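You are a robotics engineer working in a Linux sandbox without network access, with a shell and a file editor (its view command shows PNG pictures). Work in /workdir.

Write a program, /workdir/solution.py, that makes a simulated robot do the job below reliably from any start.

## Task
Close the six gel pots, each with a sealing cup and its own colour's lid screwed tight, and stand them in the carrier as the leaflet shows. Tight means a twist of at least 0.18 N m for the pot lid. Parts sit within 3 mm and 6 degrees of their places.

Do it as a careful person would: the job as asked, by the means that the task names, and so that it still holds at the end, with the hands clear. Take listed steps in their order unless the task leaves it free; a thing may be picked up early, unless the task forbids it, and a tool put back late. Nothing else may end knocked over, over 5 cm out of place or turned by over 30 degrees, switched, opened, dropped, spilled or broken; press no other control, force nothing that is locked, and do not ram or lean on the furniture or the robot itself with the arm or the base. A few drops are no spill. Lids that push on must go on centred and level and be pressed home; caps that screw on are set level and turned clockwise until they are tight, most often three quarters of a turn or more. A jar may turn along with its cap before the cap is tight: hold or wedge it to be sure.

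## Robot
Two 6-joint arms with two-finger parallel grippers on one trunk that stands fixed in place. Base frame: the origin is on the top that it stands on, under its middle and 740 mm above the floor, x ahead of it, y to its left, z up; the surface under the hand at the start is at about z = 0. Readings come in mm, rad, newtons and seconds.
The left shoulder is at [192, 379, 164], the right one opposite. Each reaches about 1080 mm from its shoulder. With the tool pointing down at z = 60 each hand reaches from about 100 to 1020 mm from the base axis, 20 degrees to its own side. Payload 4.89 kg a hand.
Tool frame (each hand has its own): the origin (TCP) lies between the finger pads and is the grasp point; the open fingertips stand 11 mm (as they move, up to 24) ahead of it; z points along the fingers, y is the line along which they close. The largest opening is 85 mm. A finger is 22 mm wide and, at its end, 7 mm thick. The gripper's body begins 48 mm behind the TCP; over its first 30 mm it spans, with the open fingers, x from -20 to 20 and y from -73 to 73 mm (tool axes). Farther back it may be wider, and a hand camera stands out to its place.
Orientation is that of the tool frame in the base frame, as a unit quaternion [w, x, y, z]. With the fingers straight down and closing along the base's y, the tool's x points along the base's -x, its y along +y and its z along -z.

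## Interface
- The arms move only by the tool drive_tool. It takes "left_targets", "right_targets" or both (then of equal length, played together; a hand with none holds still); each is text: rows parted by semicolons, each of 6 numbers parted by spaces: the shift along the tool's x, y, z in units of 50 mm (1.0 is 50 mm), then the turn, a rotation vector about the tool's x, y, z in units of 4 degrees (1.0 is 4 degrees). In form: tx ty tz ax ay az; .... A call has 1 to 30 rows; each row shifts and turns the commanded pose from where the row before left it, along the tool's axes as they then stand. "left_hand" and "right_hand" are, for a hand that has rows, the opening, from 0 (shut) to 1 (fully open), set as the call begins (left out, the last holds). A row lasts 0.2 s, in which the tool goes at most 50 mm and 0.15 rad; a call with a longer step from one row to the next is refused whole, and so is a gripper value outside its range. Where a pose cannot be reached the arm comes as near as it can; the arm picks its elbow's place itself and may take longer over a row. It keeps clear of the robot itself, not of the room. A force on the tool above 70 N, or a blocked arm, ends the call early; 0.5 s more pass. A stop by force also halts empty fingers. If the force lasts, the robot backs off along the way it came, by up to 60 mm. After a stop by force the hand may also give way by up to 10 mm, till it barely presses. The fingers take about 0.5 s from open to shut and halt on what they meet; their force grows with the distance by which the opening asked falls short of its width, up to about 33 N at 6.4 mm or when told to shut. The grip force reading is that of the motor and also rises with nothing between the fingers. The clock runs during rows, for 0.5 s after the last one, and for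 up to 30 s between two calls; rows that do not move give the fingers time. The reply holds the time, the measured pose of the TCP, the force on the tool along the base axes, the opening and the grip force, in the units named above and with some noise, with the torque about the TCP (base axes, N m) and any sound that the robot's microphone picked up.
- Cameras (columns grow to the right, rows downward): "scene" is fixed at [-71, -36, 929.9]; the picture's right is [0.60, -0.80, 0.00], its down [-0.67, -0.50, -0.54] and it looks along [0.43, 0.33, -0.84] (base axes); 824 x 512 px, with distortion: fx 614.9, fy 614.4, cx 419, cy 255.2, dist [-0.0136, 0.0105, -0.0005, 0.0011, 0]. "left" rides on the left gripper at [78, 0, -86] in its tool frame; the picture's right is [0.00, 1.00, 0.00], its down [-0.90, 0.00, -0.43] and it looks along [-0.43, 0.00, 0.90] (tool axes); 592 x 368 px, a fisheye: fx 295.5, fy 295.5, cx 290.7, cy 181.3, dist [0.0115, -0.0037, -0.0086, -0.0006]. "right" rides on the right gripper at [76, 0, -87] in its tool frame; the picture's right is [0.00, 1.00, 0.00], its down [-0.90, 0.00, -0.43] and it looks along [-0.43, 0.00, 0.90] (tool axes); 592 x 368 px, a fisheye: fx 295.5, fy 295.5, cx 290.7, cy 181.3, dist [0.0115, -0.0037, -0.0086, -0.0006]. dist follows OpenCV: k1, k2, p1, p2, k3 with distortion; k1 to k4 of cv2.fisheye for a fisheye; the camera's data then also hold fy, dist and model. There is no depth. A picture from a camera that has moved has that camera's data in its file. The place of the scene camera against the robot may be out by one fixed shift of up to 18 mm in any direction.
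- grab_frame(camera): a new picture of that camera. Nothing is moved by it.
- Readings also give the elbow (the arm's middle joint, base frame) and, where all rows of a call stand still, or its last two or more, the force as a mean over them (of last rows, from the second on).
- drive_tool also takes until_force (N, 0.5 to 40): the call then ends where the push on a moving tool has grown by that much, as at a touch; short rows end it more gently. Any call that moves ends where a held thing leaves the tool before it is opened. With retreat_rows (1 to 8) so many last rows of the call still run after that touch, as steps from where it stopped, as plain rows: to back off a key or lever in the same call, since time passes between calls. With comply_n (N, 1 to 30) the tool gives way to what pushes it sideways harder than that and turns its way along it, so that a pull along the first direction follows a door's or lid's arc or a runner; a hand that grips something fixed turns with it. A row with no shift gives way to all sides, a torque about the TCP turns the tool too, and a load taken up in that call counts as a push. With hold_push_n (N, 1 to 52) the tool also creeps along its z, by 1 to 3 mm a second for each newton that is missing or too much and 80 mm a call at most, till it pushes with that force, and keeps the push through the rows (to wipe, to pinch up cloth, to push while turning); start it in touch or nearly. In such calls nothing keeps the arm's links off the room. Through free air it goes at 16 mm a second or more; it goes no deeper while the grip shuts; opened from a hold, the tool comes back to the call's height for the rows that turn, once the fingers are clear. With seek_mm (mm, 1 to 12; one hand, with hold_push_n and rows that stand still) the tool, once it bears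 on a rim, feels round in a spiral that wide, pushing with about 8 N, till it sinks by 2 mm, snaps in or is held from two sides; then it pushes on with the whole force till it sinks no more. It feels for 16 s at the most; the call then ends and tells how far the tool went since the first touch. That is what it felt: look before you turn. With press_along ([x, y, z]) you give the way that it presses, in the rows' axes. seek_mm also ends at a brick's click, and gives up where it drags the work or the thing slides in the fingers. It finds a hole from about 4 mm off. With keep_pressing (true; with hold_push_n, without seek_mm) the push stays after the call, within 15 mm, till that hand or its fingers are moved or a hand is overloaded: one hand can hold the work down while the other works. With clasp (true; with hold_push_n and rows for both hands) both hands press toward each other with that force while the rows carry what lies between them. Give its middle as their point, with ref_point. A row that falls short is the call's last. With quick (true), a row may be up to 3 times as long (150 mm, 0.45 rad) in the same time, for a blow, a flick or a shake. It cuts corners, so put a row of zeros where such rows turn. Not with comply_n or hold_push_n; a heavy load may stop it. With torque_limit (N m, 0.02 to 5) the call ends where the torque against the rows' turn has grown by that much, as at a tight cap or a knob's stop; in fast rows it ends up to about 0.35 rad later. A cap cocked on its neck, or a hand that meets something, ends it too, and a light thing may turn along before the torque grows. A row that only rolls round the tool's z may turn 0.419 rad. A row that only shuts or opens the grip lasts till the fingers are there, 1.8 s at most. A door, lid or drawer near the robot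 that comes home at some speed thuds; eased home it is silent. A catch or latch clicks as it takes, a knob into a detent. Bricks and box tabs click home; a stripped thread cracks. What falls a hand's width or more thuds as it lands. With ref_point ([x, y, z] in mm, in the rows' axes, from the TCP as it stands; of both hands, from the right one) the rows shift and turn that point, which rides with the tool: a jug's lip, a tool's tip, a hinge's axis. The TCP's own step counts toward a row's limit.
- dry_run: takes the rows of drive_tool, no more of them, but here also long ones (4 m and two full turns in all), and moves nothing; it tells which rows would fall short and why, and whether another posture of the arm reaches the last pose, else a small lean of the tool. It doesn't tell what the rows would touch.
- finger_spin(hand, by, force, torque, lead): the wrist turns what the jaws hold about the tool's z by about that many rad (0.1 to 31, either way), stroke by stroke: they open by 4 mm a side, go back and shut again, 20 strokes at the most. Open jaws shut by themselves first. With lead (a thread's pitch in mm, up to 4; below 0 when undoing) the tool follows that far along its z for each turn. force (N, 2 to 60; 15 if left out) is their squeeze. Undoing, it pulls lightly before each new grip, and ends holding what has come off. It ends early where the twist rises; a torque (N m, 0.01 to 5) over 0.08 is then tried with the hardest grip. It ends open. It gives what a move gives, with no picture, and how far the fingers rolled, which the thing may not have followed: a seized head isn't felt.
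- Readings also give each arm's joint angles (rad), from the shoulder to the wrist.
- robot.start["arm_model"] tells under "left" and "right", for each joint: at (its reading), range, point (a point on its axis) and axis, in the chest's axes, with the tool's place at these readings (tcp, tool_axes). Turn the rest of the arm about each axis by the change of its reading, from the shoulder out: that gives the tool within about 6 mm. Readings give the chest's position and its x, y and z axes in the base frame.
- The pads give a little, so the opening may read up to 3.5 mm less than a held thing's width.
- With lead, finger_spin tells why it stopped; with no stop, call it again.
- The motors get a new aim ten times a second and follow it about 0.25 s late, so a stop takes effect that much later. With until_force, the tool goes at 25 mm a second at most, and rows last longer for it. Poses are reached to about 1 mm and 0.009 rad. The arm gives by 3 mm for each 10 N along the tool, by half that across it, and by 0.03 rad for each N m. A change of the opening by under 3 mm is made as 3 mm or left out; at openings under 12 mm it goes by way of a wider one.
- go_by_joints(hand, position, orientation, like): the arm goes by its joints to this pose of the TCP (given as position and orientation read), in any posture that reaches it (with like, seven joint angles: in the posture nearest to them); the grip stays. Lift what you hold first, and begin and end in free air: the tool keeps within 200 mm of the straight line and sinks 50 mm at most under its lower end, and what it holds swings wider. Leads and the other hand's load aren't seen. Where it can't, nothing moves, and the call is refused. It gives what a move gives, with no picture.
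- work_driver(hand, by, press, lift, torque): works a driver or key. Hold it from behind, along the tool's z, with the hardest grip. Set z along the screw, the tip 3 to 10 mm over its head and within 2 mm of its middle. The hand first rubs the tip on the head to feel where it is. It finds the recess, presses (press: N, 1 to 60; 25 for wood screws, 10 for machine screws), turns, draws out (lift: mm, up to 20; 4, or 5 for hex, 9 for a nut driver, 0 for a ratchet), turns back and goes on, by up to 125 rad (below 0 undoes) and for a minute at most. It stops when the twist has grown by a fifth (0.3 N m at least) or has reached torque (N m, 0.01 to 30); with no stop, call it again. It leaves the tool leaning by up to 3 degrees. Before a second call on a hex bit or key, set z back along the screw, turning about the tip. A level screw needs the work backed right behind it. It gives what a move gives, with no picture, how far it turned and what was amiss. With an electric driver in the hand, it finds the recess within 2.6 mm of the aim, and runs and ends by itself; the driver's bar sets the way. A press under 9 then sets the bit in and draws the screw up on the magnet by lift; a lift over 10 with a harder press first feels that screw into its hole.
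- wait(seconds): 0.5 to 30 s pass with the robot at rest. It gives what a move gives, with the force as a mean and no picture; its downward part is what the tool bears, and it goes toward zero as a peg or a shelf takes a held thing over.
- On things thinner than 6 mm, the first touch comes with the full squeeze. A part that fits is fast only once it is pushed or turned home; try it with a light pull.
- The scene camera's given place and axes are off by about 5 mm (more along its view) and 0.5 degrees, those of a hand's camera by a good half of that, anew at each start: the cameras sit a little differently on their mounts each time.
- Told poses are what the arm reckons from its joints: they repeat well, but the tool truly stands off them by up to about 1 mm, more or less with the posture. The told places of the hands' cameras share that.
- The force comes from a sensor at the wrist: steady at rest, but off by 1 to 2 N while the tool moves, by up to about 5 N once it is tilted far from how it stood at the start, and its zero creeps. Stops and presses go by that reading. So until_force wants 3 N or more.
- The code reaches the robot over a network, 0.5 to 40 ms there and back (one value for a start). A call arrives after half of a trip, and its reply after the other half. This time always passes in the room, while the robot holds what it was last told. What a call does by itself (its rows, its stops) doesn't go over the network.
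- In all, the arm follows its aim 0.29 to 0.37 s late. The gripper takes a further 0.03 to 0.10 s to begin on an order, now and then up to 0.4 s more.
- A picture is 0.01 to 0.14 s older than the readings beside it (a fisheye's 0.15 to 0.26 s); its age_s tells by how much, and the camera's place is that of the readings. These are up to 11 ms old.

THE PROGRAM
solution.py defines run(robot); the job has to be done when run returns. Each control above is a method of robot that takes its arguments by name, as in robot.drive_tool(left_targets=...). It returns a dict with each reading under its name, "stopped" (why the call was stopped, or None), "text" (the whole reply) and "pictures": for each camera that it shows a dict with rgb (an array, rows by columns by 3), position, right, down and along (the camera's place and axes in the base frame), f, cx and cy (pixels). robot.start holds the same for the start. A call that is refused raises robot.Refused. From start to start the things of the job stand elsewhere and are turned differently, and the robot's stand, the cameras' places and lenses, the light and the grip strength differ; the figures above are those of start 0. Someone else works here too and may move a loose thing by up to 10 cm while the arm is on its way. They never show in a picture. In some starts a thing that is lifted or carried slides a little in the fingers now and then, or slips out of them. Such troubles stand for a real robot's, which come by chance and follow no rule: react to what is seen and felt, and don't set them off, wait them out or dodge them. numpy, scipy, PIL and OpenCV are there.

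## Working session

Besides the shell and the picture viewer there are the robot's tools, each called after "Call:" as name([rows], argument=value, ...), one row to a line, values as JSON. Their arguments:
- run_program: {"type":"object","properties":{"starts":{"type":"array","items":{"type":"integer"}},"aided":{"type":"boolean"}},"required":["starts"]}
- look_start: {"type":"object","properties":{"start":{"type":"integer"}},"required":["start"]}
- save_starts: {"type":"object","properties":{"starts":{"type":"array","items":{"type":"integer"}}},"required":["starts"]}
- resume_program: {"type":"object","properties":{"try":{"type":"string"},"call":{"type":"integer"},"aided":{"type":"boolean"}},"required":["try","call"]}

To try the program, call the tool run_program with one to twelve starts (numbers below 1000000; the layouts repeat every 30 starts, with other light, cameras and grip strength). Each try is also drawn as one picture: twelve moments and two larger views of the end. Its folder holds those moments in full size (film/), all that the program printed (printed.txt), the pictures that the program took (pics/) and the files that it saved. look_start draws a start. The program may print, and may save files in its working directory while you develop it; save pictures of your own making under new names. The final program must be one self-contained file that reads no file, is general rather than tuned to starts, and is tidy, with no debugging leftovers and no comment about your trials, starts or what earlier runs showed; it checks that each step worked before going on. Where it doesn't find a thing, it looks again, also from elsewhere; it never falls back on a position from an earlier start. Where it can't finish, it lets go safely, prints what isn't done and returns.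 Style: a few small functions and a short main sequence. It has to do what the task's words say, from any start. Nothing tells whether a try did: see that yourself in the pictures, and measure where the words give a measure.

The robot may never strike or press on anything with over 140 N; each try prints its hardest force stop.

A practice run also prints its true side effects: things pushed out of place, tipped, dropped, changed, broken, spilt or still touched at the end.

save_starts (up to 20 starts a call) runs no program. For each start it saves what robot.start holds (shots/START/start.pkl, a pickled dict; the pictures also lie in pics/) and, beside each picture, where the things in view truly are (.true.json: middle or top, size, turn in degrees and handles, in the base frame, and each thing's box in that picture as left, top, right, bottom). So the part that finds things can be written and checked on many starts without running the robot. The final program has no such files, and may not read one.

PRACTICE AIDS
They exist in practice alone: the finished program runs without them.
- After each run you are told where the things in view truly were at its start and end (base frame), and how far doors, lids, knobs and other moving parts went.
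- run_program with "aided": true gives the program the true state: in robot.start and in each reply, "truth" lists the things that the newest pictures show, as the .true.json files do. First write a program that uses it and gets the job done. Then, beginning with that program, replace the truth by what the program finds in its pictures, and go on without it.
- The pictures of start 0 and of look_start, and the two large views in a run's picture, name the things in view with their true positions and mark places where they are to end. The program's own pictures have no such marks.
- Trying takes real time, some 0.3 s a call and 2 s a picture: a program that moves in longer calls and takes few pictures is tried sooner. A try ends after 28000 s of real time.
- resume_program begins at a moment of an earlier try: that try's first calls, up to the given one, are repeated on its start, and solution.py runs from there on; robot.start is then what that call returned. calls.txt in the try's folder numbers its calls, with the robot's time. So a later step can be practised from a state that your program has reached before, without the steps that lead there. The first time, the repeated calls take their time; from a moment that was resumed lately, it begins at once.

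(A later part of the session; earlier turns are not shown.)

```bash
cd /workdir && cat src/d_hand.py src/e_pick.py
```

```text
# ---------------------------------------------------------------- motion

@dataclass
class Load:
    """A part in the fingers."""
    part: Part
    offset: np.ndarray  # of its foot from the TCP, in the hand's upright axes
    lean: np.ndarray  # of the tool, at which the part is level


class Hand:
    """One arm with its gripper and camera, its load and its latest readings."""

    def __init__(self, robot, side):
        self.robot, self.side, self.camera, self.load = robot, side, Camera(), None
        self.base = np.array(robot.start["arm_model"][side]["point"][0][:2], float) + robot.start["chest position"][:2]
        self.read(robot.start)

    def read(self, reply):
        def reading(name):
            return np.array(reply[f"{self.side}_{name}"], float)

        self.stopped = reply.get("stopped") or ""
        self.gap, self.force, self.joints = float(reading("finger_gap")), reading("ft_force"), reading("joint angles")
        axes = Rotation.from_quat(np.roll(reading("orientation"), -1)).as_matrix()
        lean = lean_to(-axes[:, 2])
        upright = turn([*lean, 0.0]).T @ axes @ FINGERS_DOWN
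        wound = self.joints[-1] - self.joints[0]
        self.pose = pose(reading("position"), wound + wrap(np.arctan2(upright[1, 0], upright[0, 0]) - wound), lean)
        self.reply = reply  # DEBUG
        self.truth = reply.get("truth") or []  # DEBUG
        sounds(reply)  # DEBUG

    def holds(self, kind):
        return max(2 * kind.radius - 4, kind.squeeze + 1) < self.gap < 2 * kind.radius + 3

    def polar(self, point):
        """Distance and bearing of a point from the arm's base."""
        x, y = point[:2] - self.base
        return np.hypot(x, y), np.arctan2(y, x)

    def at_polar(self, distance, bearing):
        return self.base + distance * np.array([np.cos(bearing), np.sin(bearing)])

    def inward(self):
        return (self.base - self.pose[:2]) / apart(self.base, self.pose)

    def between(self, a, b, shares):
        """Poses from a to b, on a way that bends round the arm's base."""
        return [np.r_[self.at_polar(*np.multiply(self.polar(a), 1 - share) + np.multiply(self.polar(b), share)),
                      (a + share * (b - a))[2:]] for share in shares]

    def rows(self, stops, step, swing=0.14):
        """Steps in the tool's own axes that lead through these poses."""
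        rows, last = [], self.pose
        for stop in stops:
            eighths = np.diff(self.between(last, stop, np.linspace(0, 1, 9)), axis=0)
            length = 8 * np.linalg.norm(eighths[:, :3], axis=1).max()
            angle = abs(stop[3] - last[3]) + np.linalg.norm(stop[4:] - last[4:])
            way = self.between(last, stop, np.linspace(0, 1, 2 + int(max(length / step, angle / swing))))
            for a, b in zip(way, way[1:]):
                back = tool_axes(a).T
                rows.append(np.r_[back @ (b[:3] - a[:3]), Rotation.from_matrix(back @ tool_axes(b)).as_rotvec()])
            last = stop
        return rows

    def targets(self, rows):
        units = np.repeat([50.0, np.radians(4)], 3)
        return {f"{self.side}_targets": "; ".join(" ".join(f"{value:.5f}" for value in row / units) for row in rows)}

    def drive(self, rows, gap=None, **options):
        if gap is not None:
            options[f"{self.side}_hand"] = gap / 85
        for first in range(0, len(rows), 30):
            self.read(self.robot.drive_tool(**self.targets(rows[first:first + 30]), **options))
            if self.stopped and not options and (self.load or "left the tool" not in self.stopped): log("  !stop", self.stopped[:110], self.pose[:3], self.gap)  # DEBUG
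            if self.stopped:
                break

    def move(self, *stops, gap=None, step=40.0):
        self.drive(self.rows(stops, step) + [STILL], gap)
        if self.load and not self.holds(self.load.part.kind):
            raise Setback(f"the {self.load.part} slipped out of the fingers")
        if self.stopped and np.linalg.norm(self.pose[:3] - stops[-1][:3]) > 5:
            raise Setback(f"the arm {self.stopped}")

    def feel(self, goal, force=4.0, step=2.0):
        """Move slowly to the goal, or as far as a touch."""
        self.drive(self.rows([goal], step), until_force=force)

    def nudge(self, shift):
        """Shift the commanded pose, which under load isn't the measured one."""
        self.drive([np.r_[shift @ tool_axes(self.pose), 0, 0, 0], STILL, STILL])

    def press(self, force, rest):
        """Bear down till the reading is this much over rest, making up for the arm's bending outward under the load."""
        for _ in range(10):
            felt = self.force - rest
            if felt[2] > force - 2 or self.stopped and felt[2] > 3:
                break
            down = np.clip((force - felt[2]) / 3.3, 1.0, 3.5)
            self.nudge(np.r_[0.15 * felt[:2] + 0.17 * down * self.inward(), -down])

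    def set_gap(self, gap):
        self.drive([STILL], gap)

    def back_off(self, distance=45.0):
        self.move(shifted(self.pose, (0, 0, 12)), shifted(self.pose, (0, 0, distance)), step=15.0)

    def travel(self, goal, gap=None):
        """Go to the goal over the tops of the parts, keeping to the robot's side of the leaflet."""
        stops = [raised(p, max(TRAVEL_HEIGHT - p[2], 0)) for p in (self.pose, goal)]
        if apart(*stops) > 130:
            stops[1:1] = [np.r_[LANE_X, stop[1:]] for stop in stops if stop[0] > LANE_X]
        self.move(*stops, goal, gap=gap)

    def reaches(self, *stops):
        return "fall short" not in self.robot.dry_run(**self.targets(self.rows(stops, 110.0, 0.6)))["text"]

    def look(self):
        reply = self.robot.grab_frame(camera=self.side)
        self.truth = reply.get("truth") or []  # DEBUG
        return View(self.camera, reply["pictures"][self.side], self.pose, self.gap)

    def look_from(self, p, gap=None):
        self.travel(p, gap)
        return self.look()


# ---------------------------------------------------------------- finding and taking parts

@dataclass
class Bench:
    """The working hand and what is known of the things on the work top."""
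    hand: Hand
    carrier: Carrier = None
    calibrated: bool = False
    parts: list = field(default_factory=list)
    failed_grips: list = field(default_factory=list)
    setbacks: int = 0

    def elsewhere(self, distance):
        """A shift for the viewpoints, so that each new try sees things differently."""
        angle = 2.4 * self.setbacks
        return distance * min(self.setbacks / 2, 1) * np.array([0.5 * np.cos(angle), np.sin(angle)])


def look_around(bench):
    """Pictures of the whole work top."""
    places = [(430, 640), (300, 640), (430, 330), (310, 220), (430, -20), (290, -20)]
    if bench.hand.pose[1] < 300:
        places.reverse()
    bench.hand.travel(raised(bench.hand.pose, max(200 - bench.hand.pose[2], 0)))
    return [bench.hand.look_from(pose((*place + bench.elsewhere(70), 280.0))) for place in places]


def locate_carrier(bench):
    views = look_around(bench)
    camera, grey = bench.hand.camera, Plan(views, MAT_TOP).grey()
    camera.gains = camera.gains * grey.mean() / grey
    carrier = find_carrier(views)
    if carrier is None:
        raise Setback("the carrier isn't to be seen")
    bench.carrier = carrier
    return views


def calibrate(bench):
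    """Find the carrier, the error of the camera's mount from views with the wrist turned both ways, and the parts."""
    hand = bench.hand
    hand.camera.mount = np.zeros(6)
    around, carrier = locate_carrier(bench), bench.carrier
    views = [hand.look_from(pose((*carrier.pose[:2] + (dx, dy), z), np.radians(yaw))) for dx, dy, z, yaw in
             ((30, 0, 150, 0), (5, -30, 150, -90), (5, 0, 90, -90), (-5, 0, 90, 0), (5, 0, 90, 90), (5, 30, 150, 90))]
    carrier.pose, share = fit(views, carrier_outline(carrier.colours), carrier.pose, (20, 20, 0, 0.2, 0, 0),
                              (8, 5, 3, 2, 1.25), mount_spread=(4, 4, 6, 0.01, 0.01, 0.01))
    carrier.found_at = carrier.pose
    log("calib", carrier.pose[:4], share, hand.camera.mount[:3], hand.camera.mount[3:] * 100)  # DEBUG
    if share < 0.7:
        raise Setback("the views of the carrier don't agree")
    bench.parts, bench.calibrated = find_parts(around, carrier), True
    log("survey", [sum(part.kind is kind for part in bench.parts) for kind in STACK])  # DEBUG


def needs_lean(hand, point):
    return hand.polar(point)[0] < 265


def leaning_out(point, bearing, angle):
    """A pose whose wrist leans away from the arm's base: so the arm reaches what lies close to it."""
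    return pose(point, bearing, angle * np.array([-np.sin(bearing), np.cos(bearing)]))


def viewpoints(bench, point):
    """Two poses from which the camera sees this place at a slant, from either side."""
    hand = bench.hand
    distance, bearing = hand.polar(point)
    if needs_lean(hand, point):
        centre = shifted(leaning_out((*point[:2], 30.0), bearing, 0.45), (0, 0, 120))
    else:
        centre = pose((*hand.at_polar(max(distance - 45, 275), bearing), 150.0))
        centre[0] = min(centre[0], LANE_X + 50)
    across = np.array([-np.sin(bearing), np.cos(bearing)])
    return [np.r_[centre[:2] + (side + bench.elsewhere(25)[1]) * across, centre[2:]] for side in (45, -45)]


def inspect(bench, guess):
    """Look closely where a part was last seen; returns it as it is now, and the views."""
    views = [bench.hand.look_from(p, gap=85) for p in viewpoints(bench, guess.pose)]
    found = find_parts(views, bench.carrier, guess.pose, 115)
    bench.parts = found + [part for part in bench.parts if part is not guess and none_at(part.pose, found)]
    for part in found:
        if str(part) == str(guess) and apart(part.pose, guess.pose) < 25:
            return part, views
    raise Setback(f"the {guess} isn't where it was")


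def room_at(bench, points, ignore=None):
    """How far these points are from the nearest other thing, seen from above."""
    gaps = [np.linalg.norm(points[..., :2] - part.pose[:2], axis=-1) - part.kind.radius
            for part in bench.parts if part is not ignore]
    return np.min([bench.carrier.distance(points), *gaps], axis=0)


def opening_for(kind):
    return 2 * kind.radius + 11


def grip_pose(part, attitude):
    """Where the TCP holds this part, with the tool turned and leaning like the given pose."""
    kind, slant = part.kind, tilt_of(attitude)
    floor = MAT_TOP if part.pose[2] > MAT_TOP / 4 else 0.0
    bite = min(kind.height - kind.tip_height, 8.0)
    contact = placed(part.pose, (0, 0, kind.tip_height + bite))
    sideways = 5.0 if slant > LEVEL else 0.0
    bite = min(bite, (contact[2] - floor - 1.5 - (11 - sideways) * np.sin(slant)) / np.cos(slant))
    return shifted(np.r_[contact, attitude[3:]], (-sideways, 0, tip_length(2 * kind.radius) - bite))


def failed_grips_at(bench, part):
    return [attitude for attitude in bench.failed_grips if apart(attitude, part.pose) < 30]


def plan_grip(bench, part):
    """The turn and lean of the tool that leave the fingers the most room and haven't failed before."""
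    hand, half = bench.hand, opening_for(part.kind) / 2 + 8
    corners = np.array([(x, y, 0) for x in (-11, 0, 11) for y in (-half, half)])

    def cost(attitude):
        room = room_at(bench, placed(attitude, corners), part).min()
        slope = abs(frame_of(attitude)[:2, 1] @ frame_of(part.pose)[:2, 2])
        likeness = sum(max(0.7 - abs(attitude[3] - failed[3]), 0) for failed in failed_grips_at(bench, part))
        return max(12 - room, 0) + 35 * slope + 2 * abs(attitude[3]) + 20 * tilt_of(attitude) + 10 * likeness

    distance, bearing = hand.polar(part.pose)
    attitudes = [pose(part.pose[:3], yaw) for yaw in np.radians(np.arange(-90, 91, 7.5)) if distance > 245]
    if distance < 290:
        attitudes += [leaning_out(part.pose[:3], bearing + swerve, angle)
                      for swerve in np.radians(np.arange(-30, 31, 15)) for angle in np.radians([14, 25, 34])]
    for attitude in sorted(attitudes, key=cost):
        grip = grip_pose(part, attitude)
        if hand.reaches(shifted(grip, (0, 0, 55)), shifted(grip, (0, 0, 25)), grip):
            return attitude
    bench.failed_grips.append(part.pose)
    raise Setback(f"the {part} is out of reach")


def grasp(bench, part, views, attitude):
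    """Check the part once more from just above, then take it and lift it."""
    hand, kind = bench.hand, part.kind
    last = hand.look_from(shifted(grip_pose(part, attitude), (0, 0, 50)), gap=opening_for(kind))
    measured, _ = measure([*views, last], kind, part.colour, part.pose)
    _, share = fit([last], part_outline(kind, part.colour), measured, (0.7, 0.7, 0.5, 0, 0, 0), (2, 1.25), slack=1.8)
    log("grasp", part, measured[:3], np.degrees(measured[4:]), "att", np.degrees(attitude[3:]), share, truth(hand, measured))  # DEBUG
    if share > 0.5:
        part.pose = measured
        grip = grip_pose(part, attitude)
        hand.feel(shifted(grip, (0, 0, 8)), 5.0, 4.0)
        if not hand.stopped:
            hand.feel(grip, 5.0)
        if hand.pose[2] < grip[2] + 1.5:
            hand.set_gap(kind.squeeze)
        if not hand.holds(kind): log("  missed", hand.pose[:3] - grip[:3], hand.gap, hand.stopped[:70])  # DEBUG
    if not hand.holds(kind):
        bench.failed_grips.append(attitude)
        let_go(hand, kind)
        raise Setback(f"the fingers missed the {part}")
    bench.parts = [other for other in bench.parts if other is not part]
    offset = (part.pose[:3] - hand.pose[:3]) @ frame_of(hand.pose) * (1, 0, 1)
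    hand.load = Load(part, offset, np.clip(attitude[4:] - part.pose[4:], -0.55, 0.55))
    hand.back_off()


def let_go(hand, kind, distance=45.0):
    hand.load = None
    hand.set_gap(opening_for(kind))
    hand.back_off(distance)


def free_spot(bench):
    """A clear stretch of mat beside the carrier, near the hand."""
    beside = [(x, side * y, 0) for x in range(-30, 91, 15) for y in range(180, 301, 15) for side in (1, -1)]
    spots = placed(bench.carrier.pose, beside)
    spots = spots[[not needs_lean(bench.hand, spot - (15, 0, 0)) for spot in spots]]
    merit = np.minimum(room_at(bench, spots), 55) - 0.01 * np.linalg.norm(spots - bench.hand.pose[:3], axis=1)
    return np.r_[spots[merit.argmax()][:2], MAT_TOP]


def free_hand(bench):
    """Stand the load level on the mat; if it has slipped out, note where to look for it."""
    hand, load = bench.hand, bench.hand.load
    if load is None:
        return
    if hand.holds(load.part.kind):
        goal = shifted(pose(free_spot(bench), np.clip(hand.pose[3], -1.6, 1.6), load.lean), -load.offset)
        hand.travel(raised(goal, 45))
        hand.feel(raised(goal, -10), 4.0, 2.5)
        log("  set down", load.part, hand.pose[:3] - goal[:3], hand.gap)  # DEBUG
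    load.part.pose = pose((*placed(hand.pose, load.offset)[:2], MAT_TOP))
    bench.parts.append(load.part)
    let_go(hand, load.part.kind)


def pick(bench, kind, colours):
    """Take a loose part of this kind and one of these colours, so that it sits level in the fingers."""
    def choice():
        return [part for part in bench.parts if part.kind is kind and part.colour in colours]

    def awkwardness(part):
        aslant = tilt_of(part.pose) > LEVEL or needs_lean(bench.hand, part.pose)
        return len(failed_grips_at(bench, part)) // 2, aslant, apart(part.pose, bench.carrier.pose)

    if not choice():
        bench.hand.set_gap(85)
        bench.parts = find_parts(look_around(bench), bench.carrier)
        log("survey", [sum(part.kind is kind for part in bench.parts) for kind in STACK])  # DEBUG
    if not choice():
        raise Setback(f"no {' or '.join(sorted(colours))} {kind.name} is to be seen")
    part, views = inspect(bench, min(choice(), key=awkwardness))
    attitude = plan_grip(bench, part)
    grasp(bench, part, views, attitude)
    if max(tilt_of(part.pose), tilt_of(attitude)) > LEVEL:
        raise Setback(f"the {part} has to be stood level and taken afresh")
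```

```bash
cd /workdir && cat src/f_job.py; cat tmp/wide.py; cat tmp/drops.py; cat tmp/dropper.py; cat build.py
```

```text
# ---------------------------------------------------------------- putting together

@dataclass
class Place:
    """A hole of the carrier and how many parts of the stack are home in it."""
    row: int
    colour: str
    stage: int = 0

    def __str__(self):
        return f"{self.colour} place of the {('far', 'near')[self.row]} row"


def check_grip(hand, view):
    """Measure how the load has slid in the fingers. As they centre it, a sideways shift is the camera's own."""
    load, kind = hand.load, hand.load.part.kind
    expected = shifted(hand.pose, load.offset)
    spread = (0.0 if kind is POT else 1.5, 1.5, 2.0, 0, 0, 0)
    outline = part_outline(kind, load.part.colour, gleam=0.0)
    found, share = fit([view], outline, expected, spread, (4, 3, 2, 1.25), slack=1.5)
    slide = (found - expected)[:3] @ frame_of(hand.pose)
    log("  in hand", slide, share, "true", truth(hand, expected), expected[:3] + kind.height / 2 * UP, hand.gap)  # DEBUG
    if share < 0.45 or np.any(np.abs(slide) > (3.5, 3.5, 7.0)):
        record("slid", hand, view, None, None)  # DEBUG
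        raise Setback(f"the {load.part} has slid in the fingers")
    load.offset += slide * (1, 0, 1)
    hand.camera.mount[0] -= slide[1]


def look_at(bench, place):
    """A view of the place, which also tells how the load sits in the fingers and where the carrier stands by now."""
    hand, carrier = bench.hand, bench.carrier
    view = hand.look_from(pose((*carrier.hole(place.row, place.colour)[:2] + (42, 0), TRAVEL_HEIGHT)))
    if hand.load:
        check_grip(hand, view)
    outline = carrier_outline(carrier.colours)
    moved, share = fit([view], outline, carrier.pose, (2, 2, 0, 0.015, 0, 0), (4, 2, 1.25), slack=1.5)
    if share < 0.45:
        locate_carrier(bench)
        raise Setback("the carrier has moved")
    carrier.pose = moved
    return view


def sight(bench, place, stage):
    """Check that the place holds so many parts of the stack. Returns the middle of the topmost, on the hole's floor."""
    view = look_at(bench, place)
    hole = bench.carrier.hole(place.row, place.colour)
    for seen in (3, 2, 0, 1):  # an empty hole's far wall looks like a pot's rim, so it is tried first
        middle, share = fit([view], top_outline(seen, place.colour), pose(hole), (1.5, 1.5, 0, 0, 0, 0), slack=1.5)
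        if share > 0.72 and apart(middle, hole) < 3.5:
            log("  seen", seen, place.colour, place.row, middle[:2], "-hole", middle[:2] - hole[:2], share, truth(bench.hand, middle))  # DEBUG
            record("seen", bench.hand, view, place, seen)  # DEBUG
            place.stage = min(place.stage, seen)
            if seen == stage:
                return middle[:3]
            break
    record("odd", bench.hand, view, place, stage)  # DEBUG
    raise Setback(f"the {place} doesn't look as it should")


def lower_onto(hand, middle):
    """Lower the load onto its seat. A pot or lid that bears on the rim feels for the way in; a cup would jam."""
    load, kind = hand.load, hand.load.part.kind

    def too_high():
        return placed(hand.pose, load.offset)[2] > middle[2] + kind.seat + kind.caught

    home = shifted(pose(middle + kind.seat * UP), -load.offset)
    for height in (25, 18, 14):
        hand.move(raised(home, height), step=20.0)
    hand.feel(raised(home, -4), 4.0, 1.5)
    log("  lowered", hand.pose[:3] - home[:3], hand.force, hand.stopped[27:50])  # DEBUG
    if too_high() and kind is not CUP:
        hand.drive([STILL] * 3, hold_push_n=9, seek_mm=4)
        log("  sought", hand.pose[:3] - home[:3], hand.force, hand.stopped[27:50])  # DEBUG
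    if too_high():
        check_grip(hand, hand.look())  # it may only have slid down in the fingers
    if too_high():
        raise Setback(f"the {load.part} rests on the rim")


def press_cup(hand, middle):
    """Push the cup home with the fingertips on its flange, unless it stands too high to have entered the pot."""
    gap = CUP_RECESS + CUP.radius - 7
    home = pose(middle + (CUP.seat + CUP.height + tip_length(gap)) * UP)
    hand.move(raised(home, 18), gap=gap)
    hand.move(raised(home, 10))
    rest = hand.force
    hand.feel(raised(home, -3), 3.0, 1.5)
    log("  cup touch", hand.pose[:3] - home[:3], hand.gap)  # DEBUG
    for force in (20, 33, 42, 50) if hand.pose[2] < home[2] + CUP.caught + 0.5 else ():
        hand.press(force, rest)
        log("    pressed", force, hand.force - rest, hand.pose[:3] - home[:3], hand.gap)  # DEBUG
        if force > 30 and hand.pose[2] < home[2] + 0.9:
            break
    bend = (hand.force - rest)[2] / 3
    hand.nudge(np.r_[-0.17 * bend * hand.inward(), bend + 15])


def seat_cup(bench, place, middle):
    """Press the cup till it is seen to sit level and home; one that stays cocked is taken back."""
    hand, load = bench.hand, bench.hand.load
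    let_go(hand, CUP, 20)
    for _ in range(3):
        press_cup(hand, middle)
        home = pose(middle + CUP.seat * UP)
        view = look_at(bench, place)
        cup, share = fit([view], part_outline(CUP, "white"), home, (3, 3, 3, 0, 0.1, 0.1), (5, 3, 2, 1.25))
        log("  cup at", cup[:3] - home[:3], np.degrees(cup[4:]), share, truth(hand, middle))  # DEBUG
        if share > 0.8 and tilt_of(cup) < 0.04 and cup[2] < home[2] + 0.9:
            return
        if share > 0.6:
            middle = np.r_[placed(cup, CUP.height * UP)[:2], middle[2]]
    grip = pose(middle + (CUP.seat + CUP.height + tip_length(2 * CUP.radius)) * UP)
    hand.move(raised(grip, 20), gap=opening_for(CUP))
    hand.feel(grip)
    hand.set_gap(CUP.squeeze)
    hand.load = load
    raise Setback("the cup sits cocked")


def twist(hand, grip, angle, push, torque, wedge=0.0):
    """Take the lid afresh, bear down and turn it clockwise. True if the twist rose to this torque, in N m."""
    hand.set_gap(opening_for(LID))
    start = pose(grip, min(hand.pose[3] + angle, WRIST_SPAN - hand.joints[0]))
    hand.move(raised(start, 3))
    hand.move(start)
    hand.set_gap(LID.squeeze)
    hand.drive([STILL, STILL])
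    if not hand.holds(LID):
        raise Setback("the lid isn't on its pot")
    hand.press(push, hand.force)
    if wedge:
        hand.nudge(np.r_[wedge * hand.inward(), 0.0])
    before, felt = hand.pose, hand.force  # DEBUG
    row = np.array([0, 0, LID_PITCH * TWIST_STEP / (2 * np.pi), 0, 0, TWIST_STEP])
    hand.drive([row] * int(angle / TWIST_STEP), torque_limit=torque)
    log("    twist", torque, felt, "by", round(np.degrees(before[3] - hand.pose[3])), "at", hand.pose[:3] - grip, hand.force, hand.stopped[27:50], truth(hand, grip, True))  # DEBUG
    return "torque grew" in hand.stopped


def screw_lid(bench, middle):
    """Screw the lid well past tight; bearing down keeps the pot from turning along.

    A lid that binds early is undone and started afresh. The aim is set a little against the carrier's creeping.
    """
    hand, load, creep = bench.hand, bench.hand.load, (bench.carrier.pose - bench.carrier.found_at)[:3]
    hand.load = None
    grip = middle - np.clip(1.2 * creep, -1.8, 1.8) + (LID.seat + 1.5 + tip_length(2 * LID.radius)) * UP
    log("  creep", creep)  # DEBUG
    for _ in range(4):
        if not twist(hand, grip, 4.2, 9, 0.12):
            break
        hand.move(pose(grip + UP, WRIST_SPAN + 0.25 - hand.joints[0]))
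    else:
        raise Unfinished(f"the {load.part} binds")
    for _ in range(3):
        if twist(hand, grip, 4.2, 24, 0.2):
            break
    if not any(twist(hand, grip, 0.9, *effort) for effort in ((26, 0.27), (28, 0.27, 2.5), (28, 0.23, 3.5))):
        raise Unfinished(f"the {load.part} doesn't get tight")
    let_go(hand, LID)


def add_part(bench, stage, places):
    """Fetch the next part of the stack for one of these places, put it home and see that it is."""
    hand, kind = bench.hand, STACK[stage]
    pick(bench, kind, {"white"} if kind is CUP else {place.colour for place in places})
    place = next(place for place in places if hand.load.part.colour in ("white", place.colour))
    middle = sight(bench, place, stage)
    lower_onto(hand, middle)
    if kind is POT:
        let_go(hand, POT)
    elif kind is CUP:
        seat_cup(bench, place, middle)
    else:
        screw_lid(bench, middle)
    place.stage += 1
    sight(bench, place, place.stage)


def assemble(bench, places):
    """All pots, then all cups, then all lids. After a setback the hand is freed and the step is tried afresh."""
    for _ in range(10 * PATIENCE):
        stage = min(place.stage for place in places)
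        if stage == len(STACK):
            return
        try:
            free_hand(bench)
            if not bench.calibrated:
                calibrate(bench)
            add_part(bench, stage, [place for place in places if place.stage == stage])
            bench.setbacks = 0
        except (Setback, bench.hand.robot.Refused) as setback:
            log("SETBACK", setback, bench.hand.pose[:3], bench.hand.gap)  # DEBUG
            bench.setbacks += 1
            if bench.setbacks == PATIENCE:
                raise Unfinished(setback) from None


def withdraw(bench):
    """Put down whatever is held and lift the hand clear."""
    hand = bench.hand
    for _ in range(3):
        with suppress(Setback, hand.robot.Refused):
            free_hand(bench)
            hand.set_gap(min(hand.gap + 11, 85))
            return hand.travel(pose((400.0, 300.0, 220.0)))


def run(robot):
    bench = Bench(Hand(robot, "left"))
    places = [Place(row, colour) for colour in HUES for row in (0, 1)]
    try:
        Hand(robot, "right").move(pose((380.0, -440.0, 330.0)), pose((200.0, -780.0, 380.0), -1.2))
        assemble(bench, places)
    except (Setback, Unfinished, robot.Refused) as trouble:
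        print("Stopped:", trouble)
    finally:  # DEBUG
        dump()  # DEBUG
    withdraw(bench)
    for place in places:
        if place.stage < len(STACK):
            print(f"Not done: the {place} lacks its", ", ".join(kind.name for kind in STACK[place.stage:]))
import sys,time
sys.path.insert(0,'/workdir/tmp')
from drops import *
def slide(views, outline, start, reach, heights=(0.0,)):
    steps = np.linspace(-reach, reach, 2 * int(reach / 1.8) + 1)
    shifts = np.array([(x, y, z) for x in steps for y in steps for z in heights])
    score = np.zeros(len(shifts))
    for view in views:
        rows = outline[in_window(view, outline, start)][::2]
        if len(rows) == 0: continue
        points, outward = placed(start, rows[:, :3]) + shifts[:, None], rows[:, 3:6] @ frame_of(start).T
        (inner, free_in), (outer, free_out) = view.sample(points - 1.3 * outward), view.sample(points + 1.3 * outward)
        fall = ((inner - outer) * rows[:, 6:9]).sum(2) / (inner.mean(2) + outer.mean(2) + 10)
        score += (np.clip(fall, -0.05, 0.15) * (free_in & free_out)).sum(1)
    return np.r_[start[:3] + shifts[score.argmax()], start[3:]], score.max()
def search(views,kind,colour,near):
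    outline, face = part_outline(kind, colour), kind.height * UP
    ray = np.mean([view.eye() for view in views], axis=0) - near
    leans=[(0,0)]+[t*np.array([np.cos(a),np.sin(a)]) for t in (0.3,0.6,0.9) for a in np.arange(0,6.2,0.2/t*1.3)]
    starts=[slide(views,outline,shifted(pose(near+ray*(h-near[2])/ray[2],0.,lean),-face),11.,(-4,0,4)) for h in kind.height+np.array([14,26,38,50]) for lean in leans]
    starts.sort(key=lambda s:-s[1])
    return max((fit(views,outline,s,(5,5,5,0,.2,.2)) for s,_ in starts[:4]),key=lambda f:f[1])
if __name__=='__main__':
    D=[d for d in all_drops() if d['true']][int(sys.argv[1])::2]; R=[]
    for d in D:
        t=d['true']; c=np.array(t['centre']); K=d['K']; views=d['V']
        eye=np.mean([v.eye() for v in views],0); top=c+UP*K.height/2*np.cos(np.radians(min(t['tilt'],90))); on=eye+(top-eye)*(18-eye[2])/(top[2]-eye[2])
        plan=Plan(views,18.); score=(plan.mean_round(d['colour'],0,21)-plan.mean_round(d['colour'],29,35))*plan.seen
        pts=[p for p in plan.discs(d['colour'],0.02) if apart(p,on)<25]
        if not pts: R.append((d['id'],K.name,round(float(d['car'].distance(c))),c[2],t['tilt'],None)); continue
        pt=min(pts,key=lambda p:apart(p,on)); sc=float(score[np.linalg.norm(plan.points-pt,axis=-1)<.1][0])
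        p,sh=measure(views,K,d['colour'],pt); t0=time.process_time(); q,sq=search(views,K,d['colour'],pt); dt=time.process_time()-t0
        err=lambda p:(round(float(np.linalg.norm(placed(p,UP*K.height/2)-c)),1),round(np.degrees(tilt_of(p))))
        R.append((d['id'],K.name,round(float(d['car'].distance(c))),c[2],t['tilt'],round(sc,2),round(apart(pt,on)),'m',round(sh,2),*err(p),'w',round(sq,2),*err(q),round(float(lettering(views,q)),2) if K is LID else '',round(dt)))
    pickle.dump(R,open(f'tmp/wide{sys.argv[1]}.pkl','wb'))
import sys,glob,pickle
sys.path.insert(0,'/workdir')
from solution import *
np.set_printoptions(precision=1,suppress=True,linewidth=200)
KINDS={k.name:k for k in STACK}
def all_drops():
    out=[]
    for f in sorted(glob.glob('/workdir/runs/026_*/drops.pkl')):
        for i,d in enumerate(pickle.load(open(f,'rb'))):
            tag={'pot':d['colour']+' gel pot','cup':'sealing cup','lid':'pot lid'}[d['kind']]
            now=[t for v in d['views'] for t in v['truth'] if t['name']==tag]
            old=[np.array(t['centre']) for t in d['before'] if t['name']==tag and t['centre'][2]<72]
            new=[t for t in now if all(np.linalg.norm(np.array(t['centre'])-o)>3 for o in old) and apart(t['centre'],d['at'])<110]
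            d['true']=min(new,key=lambda t:apart(t['centre'],d['at'])) if new else None
            d['id']='%s.%d'%(f.split('start')[1][:3],i)
            cam=Camera(); cam.mount=d['mount']; cam.gains=d['gains']
            d['V']=[View(cam,v['pic'],v['pose'],v['gap']) for v in d['views']]
            d['car']=Carrier(d['carrier'],d['colours'],d['carrier']); d['K']=KINDS[d['kind']]
            out.append(d)
    return out
if __name__=='__main__':
    D=all_drops(); print(len(D),sum(d['true'] is None for d in D))
    for k in KINDS:
        rows=[(round(float(d['car'].distance(np.array(d['true']['centre'])))),int(d['true']['centre'][2]),d['true']['tilt']) for d in D if d['kind']==k and d['true']]
        print(k,len(rows),'(dist to carrier, z, tilt)',sorted(rows,key=lambda r:(r[2],r[1])))
"""Stand six gel pots in their carrier, press a sealing cup into each and screw its lid tight.

The left arm does the work, guided by its hand camera. Lengths are in mm and angles in rad.
A pose is (x, y, z, yaw, lean about x, lean about y) in the base frame; a part's pose is that of its foot.
"""
from contextlib import suppress
from dataclasses import dataclass, field
from itertools import permutations

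import cv2
import numpy as np
from scipy.ndimage import gaussian_filter1d, maximum_filter
from scipy.optimize import least_squares
from scipy.spatial.transform import Rotation


@dataclass(frozen=True)
class Kind:
    name: str
    radius: float
    height: float
    seat: float  # of its foot over the floor of the carrier's hole, when it is home
< truncated lines 308-1048 >
... or needs_lean(bench.hand, part.pose)
        return len(failed_grips_at(bench, part)) // 2, aslant, apart(part.pose, bench.carrier.pose)

    if not choice():
        bench.hand.set_gap(85)
        bench.parts = find_parts(look_around(bench), bench.carrier)
        log("survey", [sum(part.kind is kind for part in bench.parts) for kind in STACK])  # DEBUG
    if not choice():
        raise Setback(f"no {' or '.join(sorted(colours))} {kind.name} is to be seen")
    part, views = inspect(bench, min(choice(), key=awkwardness))
    attitude = plan_grip(bench, part)
    grasp(bench, part, views, attitude)
    if max(tilt_of(part.pose), tilt_of(attitude)) > LEVEL:
        raise Setback(f"the {part} has to be stood level and taken afresh")


# ---------------------------------------------------------------- putting together

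@dataclass
class Place:
    """A hole of the carrier and how many parts of the stack are home in it."""
    row: int
    colour: str
    stage: int = 0

    def __str__(self):
        return f"{self.colour} place of the {('far', 'near')[self.row]} row"


def check_grip(hand, view):
    """Measure how the load has slid in the fingers. As they centre it, a sideways shift is the camera's own."""
    load, kind = hand.load, hand.load.part.kind
    expected = shifted(hand.pose, load.offset)
    spread = (0.0 if kind is POT else 1.5, 1.5, 2.0, 0, 0, 0)
    outline = part_outline(kind, load.part.colour, gleam=0.0)
    found, share = fit([view], outline, expected, spread, (4, 3, 2, 1.25), slack=1.5)
    slide = (found - expected)[:3] @ frame_of(hand.pose)
    log("  in hand", slide, share, "true", truth(hand, expected), expected[:3] + kind.height / 2 * UP, hand.gap)  # DEBUG
    if share < 0.45 or np.any(np.abs(slide) > (3.5, 3.5, 7.0)):
        record("slid", hand, view, None, None)  # DEBUG
        raise Setback(f"the {load.part} has slid in the fingers")
    load.offset += slide * (1, 0, 1)
    hand.camera.mount[0] -= slide[1]


def look_at(bench, place):
    """A view of the place, which also tells how the load sits in the fingers and where the carrier stands by now."""
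    hand, carrier = bench.hand, bench.carrier
    view = hand.look_from(pose((*carrier.hole(place.row, place.colour)[:2] + (42, 0), TRAVEL_HEIGHT)))
    if hand.load:
        check_grip(hand, view)
    outline = carrier_outline(carrier.colours)
    moved, share = fit([view], outline, carrier.pose, (2, 2, 0, 0.015, 0, 0), (4, 2, 1.25), slack=1.5)
    if share < 0.45:
        locate_carrier(bench)
        raise Setback("the carrier has moved")
    carrier.pose = moved
    return view


def sight(bench, place, stage):
    """Check that the place holds so many parts of the stack. Returns the middle of the topmost, on the hole's floor."""
    view = look_at(bench, place)
    hole = bench.carrier.hole(place.row, place.colour)
    for seen in (3, 2, 0, 1):  # an empty hole's far wall looks like a pot's rim, so it is tried first
        middle, share = fit([view], top_outline(seen, place.colour), pose(hole), (1.5, 1.5, 0, 0, 0, 0), slack=1.5)
        if share > 0.72 and apart(middle, hole) < 3.5:
            log("  seen", seen, place.colour, place.row, middle[:2], "-hole", middle[:2] - hole[:2], share, truth(bench.hand, middle))  # DEBUG
            record("seen", bench.hand, view, place, seen)  # DEBUG
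            place.stage = min(place.stage, seen)
            if seen == stage:
                return middle[:3]
            break
    record("odd", bench.hand, view, place, stage)  # DEBUG
    raise Setback(f"the {place} doesn't look as it should")


def lower_onto(hand, middle):
    """Lower the load onto its seat. A pot or lid that bears on the rim feels for the way in; a cup would jam."""
    load, kind = hand.load, hand.load.part.kind

    def too_high():
        return placed(hand.pose, load.offset)[2] > middle[2] + kind.seat + kind.caught

    home = shifted(pose(middle + kind.seat * UP), -load.offset)
    for height in (25, 18, 14):
        hand.move(raised(home, height), step=20.0)
    hand.feel(raised(home, -4), 4.0, 1.5)
    log("  lowered", hand.pose[:3] - home[:3], hand.force, hand.stopped[27:50])  # DEBUG
    if too_high() and kind is not CUP:
        hand.drive([STILL] * 3, hold_push_n=9, seek_mm=4)
        log("  sought", hand.pose[:3] - home[:3], hand.force, hand.stopped[27:50])  # DEBUG
    if too_high():
        check_grip(hand, hand.look())  # it may only have slid down in the fingers
    if too_high():
        raise Setback(f"the {load.part} rests on the rim")


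def press_cup(hand, middle):
    """Push the cup home with the fingertips on its flange, unless it stands too high to have entered the pot."""
    gap = CUP_RECESS + CUP.radius - 7
    home = pose(middle + (CUP.seat + CUP.height + tip_length(gap)) * UP)
    hand.move(raised(home, 18), gap=gap)
    hand.move(raised(home, 10))
    rest = hand.force
    hand.feel(raised(home, -3), 3.0, 1.5)
    log("  cup touch", hand.pose[:3] - home[:3], hand.gap)  # DEBUG
    for force in (20, 33, 42, 50) if hand.pose[2] < home[2] + CUP.caught + 0.5 else ():
        hand.press(force, rest)
        log("    pressed", force, hand.force - rest, hand.pose[:3] - home[:3], hand.gap)  # DEBUG
        if force > 30 and hand.pose[2] < home[2] + 0.9:
            break
    bend = (hand.force - rest)[2] / 3
    hand.nudge(np.r_[-0.17 * bend * hand.inward(), bend + 15])


def seat_cup(bench, place, middle):
    """Press the cup till it is seen to sit level and home; one that stays cocked is taken back."""
    hand, load = bench.hand, bench.hand.load
    let_go(hand, CUP, 20)
    for _ in range(3):
        press_cup(hand, middle)
        home = pose(middle + CUP.seat * UP)
        view = look_at(bench, place)
        cup, share = fit([view], part_outline(CUP, "white"), home, (3, 3, 3, 0, 0.1, 0.1), (5, 3, 2, 1.25))
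        log("  cup at", cup[:3] - home[:3], np.degrees(cup[4:]), share, truth(hand, middle))  # DEBUG
        if share > 0.8 and tilt_of(cup) < 0.04 and cup[2] < home[2] + 0.9:
            return
        if share > 0.6:
            middle = np.r_[placed(cup, CUP.height * UP)[:2], middle[2]]
    grip = pose(middle + (CUP.seat + CUP.height + tip_length(2 * CUP.radius)) * UP)
    hand.move(raised(grip, 20), gap=opening_for(CUP))
    hand.feel(grip)
    hand.set_gap(CUP.squeeze)
    hand.load = load
    raise Setback("the cup sits cocked")


def twist(hand, grip, angle, push, torque, wedge=0.0):
    """Take the lid afresh, bear down and turn it clockwise. True if the twist rose to this torque, in N m."""
    hand.set_gap(opening_for(LID))
    start = pose(grip, min(hand.pose[3] + angle, WRIST_SPAN - hand.joints[0]))
    hand.move(raised(start, 3))
    hand.move(start)
    hand.set_gap(LID.squeeze)
    hand.drive([STILL, STILL])
    if not hand.holds(LID):
        raise Setback("the lid isn't on its pot")
    hand.press(push, hand.force)
    if wedge:
        hand.nudge(np.r_[wedge * hand.inward(), 0.0])
    before, felt = hand.pose, hand.force  # DEBUG
    row = np.array([0, 0, LID_PITCH * TWIST_STEP / (2 * np.pi), 0, 0, TWIST_STEP])
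    hand.drive([row] * int(angle / TWIST_STEP), torque_limit=torque)
    log("    twist", torque, felt, "by", round(np.degrees(before[3] - hand.pose[3])), "at", hand.pose[:3] - grip, hand.force, hand.stopped[27:50], truth(hand, grip, True))  # DEBUG
    return "torque grew" in hand.stopped


def screw_lid(bench, middle):
    """Screw the lid well past tight; bearing down keeps the pot from turning along.

    A lid that binds early is undone and started afresh. The aim is set a little against the carrier's creeping.
    """
    hand, load, creep = bench.hand, bench.hand.load, (bench.carrier.pose - bench.carrier.found_at)[:3]
    hand.load = None
    grip = middle - np.clip(1.2 * creep, -1.8, 1.8) + (LID.seat + 1.5 + tip_length(2 * LID.radius)) * UP
    log("  creep", creep)  # DEBUG
    for _ in range(4):
        if not twist(hand, grip, 4.2, 9, 0.12):
            break
        hand.move(pose(grip + UP, WRIST_SPAN + 0.25 - hand.joints[0]))
    else:
        raise Unfinished(f"the {load.part} binds")
    for _ in range(3):
        if twist(hand, grip, 4.2, 24, 0.2):
            break
    if not any(twist(hand, grip, 0.9, *effort) for effort in ((26, 0.27), (28, 0.27, 2.5), (28, 0.23, 3.5))):
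        raise Unfinished(f"the {load.part} doesn't get tight")
    let_go(hand, LID)


def add_part(bench, stage, places):
    """Fetch the next part of the stack for one of these places, put it home and see that it is."""
    hand, kind = bench.hand, STACK[stage]
    pick(bench, kind, {"white"} if kind is CUP else {place.colour for place in places})
    place = next(place for place in places if hand.load.part.colour in ("white", place.colour))
    middle = sight(bench, place, stage)
    lower_onto(hand, middle)
    if kind is POT:
        let_go(hand, POT)
    elif kind is CUP:
        seat_cup(bench, place, middle)
    else:
        screw_lid(bench, middle)
    place.stage += 1
    sight(bench, place, place.stage)


def assemble(bench, places):
    """All pots, then all cups, then all lids. After a setback the hand is freed and the step is tried afresh."""
    for _ in range(10 * PATIENCE):
        stage = min(place.stage for place in places)
        if stage == len(STACK):
            return
        try:
            free_hand(bench)
            if not bench.calibrated:
                calibrate(bench)
            add_part(bench, stage, [place for place in places if place.stage == stage])
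            bench.setbacks = 0
        except (Setback, bench.hand.robot.Refused) as setback:
            log("SETBACK", setback, bench.hand.pose[:3], bench.hand.gap)  # DEBUG
            bench.setbacks += 1
            if bench.setbacks == PATIENCE:
                raise Unfinished(setback) from None


def withdraw(bench):
    """Put down whatever is held and lift the hand clear."""
    hand = bench.hand
    for _ in range(3):
        with suppress(Setback, hand.robot.Refused):
            free_hand(bench)
            hand.set_gap(min(hand.gap + 11, 85))
            return hand.travel(pose((400.0, 300.0, 220.0)))


def run(robot):
    bench = Bench(Hand(robot, "left"))
    places = [Place(row, colour) for colour in HUES for row in (0, 1)]
    try:
        Hand(robot, "right").move(pose((380.0, -440.0, 330.0)), pose((200.0, -780.0, 380.0), -1.2))
        assemble(bench, places)
    except (Setback, Unfinished, robot.Refused) as trouble:
        print("Stopped:", trouble)
    finally:  # DEBUG
        dump()  # DEBUG
    withdraw(bench)
    for place in places:
        if place.stage < len(STACK):
            print(f"Not done: the {place} lacks its", ", ".join(kind.name for kind in STACK[place.stage:]))


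import pickle, re
np.set_printoptions(precision=1, suppress=True, linewidth=200)
RECORDS = []
def log(*a):
    with open("log.txt", "a") as f: print(re.sub(r"(?<=\S) +", " ", " ".join(str(round(float(x), 2) if isinstance(x, (float, np.floating)) else x) for x in a)), file=f)
def sounds(reply):
    m = re.search(r"(?i)[^\n]*(sound|heard|microphone)[^\n]*", reply.get("text") or "")
    if m: log("  SOUND", m.group(0)[:150])
def truth(hand, p, yaw=False):
    return " ".join("%s%s%s" % (t["name"][-3:], np.array(t["centre"]), ("y%d" % t["yaw"] if yaw else "") + ("t%d" % t["tilt"] if t["tilt"] else "")) for t in hand.truth if "centre" in t and apart(t["centre"], p) < 25)
def record(tag, hand, view, place, seen):
    load = hand.load
    RECORDS.append(dict(tag=tag, pic=view.picture, pose=hand.pose.copy(), gap=hand.gap, mount=hand.camera.mount.copy(), gains=hand.camera.gains.copy(), kind=load and load.part.kind.name, colour=place and place.colour, row=place and place.row, seen=seen, offset=load and load.offset.copy(), truth=hand.truth))
def dump(): pickle.dump(RECORDS, open("held.pkl", "wb"))

def probe(hand):
    view = hand.look(); load, kind = hand.load, hand.load.part.kind
    expected = shifted(hand.pose, load.offset)
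    found, share = fit([view], part_outline(kind, load.part.colour, gleam=0.0), expected, (0.0 if kind is POT else 1.5, 1.5, 2.0, 0, 0, 0), (4, 3, 2, 1.25), slack=1.5)
    log("  probe", kind.name, (found - expected)[:3], share, truth(hand, expected), expected[:3] + kind.height / 2 * UP)
    record("probe", hand, view, None, None); RECORDS[-1]["colour"] = load.part.colour


def run(robot):
    bench = Bench(Hand(robot, "left")); hand = bench.hand
    rng = np.random.default_rng(int(robot.start["pictures"]["left"]["rgb"].astype(int).sum()))
    places = [Place(row, colour) for colour in HUES for row in (0, 1)]
    Hand(robot, "right").move(pose((380.0, -440.0, 330.0)), pose((200.0, -780.0, 380.0), -1.2))
    calibrate(bench)
    keep = rng.choice([2, 4, 6, 6])
    for _ in range(14):
        if sum(p.stage for p in places) >= keep: break
        try:
            free_hand(bench); add_part(bench, 0, [p for p in places if p.stage == 0])
        except Setback as s: log("SETBACK", s)
    free_hand(bench)
    todo = sorted(bench.parts, key=lambda p: (STACK.index(p.kind), rng.random()))
    drops = []
    for guess in todo:
        if guess.kind is LID and guess.colour == "plum": continue
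        try:
            part, views = inspect(bench, guess)
            att = plan_grip(bench, part); grasp(bench, part, views, att)
            place = places[rng.integers(6)]
            goal = pose((*bench.carrier.hole(place.row, place.colour)[:2] + (42, 0), TRAVEL_HEIGHT))
            a = raised(hand.pose, TRAVEL_HEIGHT - hand.pose[2])
            at = hand.between(a, goal, [min(rng.uniform(70, 270) / apart(a, goal), 1)])[0]
            at[4:] += rng.normal(0, 0.07, 2)
            if hand.polar(at)[0] < 265: at[:2] = hand.at_polar(270, hand.polar(at)[1])
            hand.travel(at)
            before = hand.look(); t0 = hand.truth
            hand.load = None; hand.set_gap(70); hand.drive([STILL] * 3)
            vs = []
            for p in viewpoints(bench, hand.pose):
                v = hand.look_from(p, gap=85); vs.append(dict(pic=v.picture, pose=hand.pose.copy(), gap=hand.gap, truth=hand.truth))
            drops.append(dict(kind=part.kind.name, colour=part.colour, at=at, views=vs, before=t0, mount=hand.camera.mount.copy(), gains=hand.camera.gains.copy(), carrier=bench.carrier.pose.copy(), colours=bench.carrier.colours, stages=[(p.row, p.colour, p.stage) for p in places]))
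            log("drop", part, at[:3])
        except (Setback, robot.Refused) as s:
            log("SETBACK", s)
            with suppress(Setback): free_hand(bench)
    pickle.dump(drops, open("drops.pkl", "wb")); dump()
    look_around(bench)
import glob,sys
text=''.join(open(f).read() for f in sorted(glob.glob('/workdir/src/[a-y]_*.py')))
if 'final' in sys.argv: text=''.join(l for l in text.splitlines(True) if '# DEBUG' not in l)
else: text+=open('/workdir/src/z_debug.txt').read()
compile(text,'solution','exec'); open('/workdir/solution.py','w').write(text); print(len(text.splitlines()),'lines')
```

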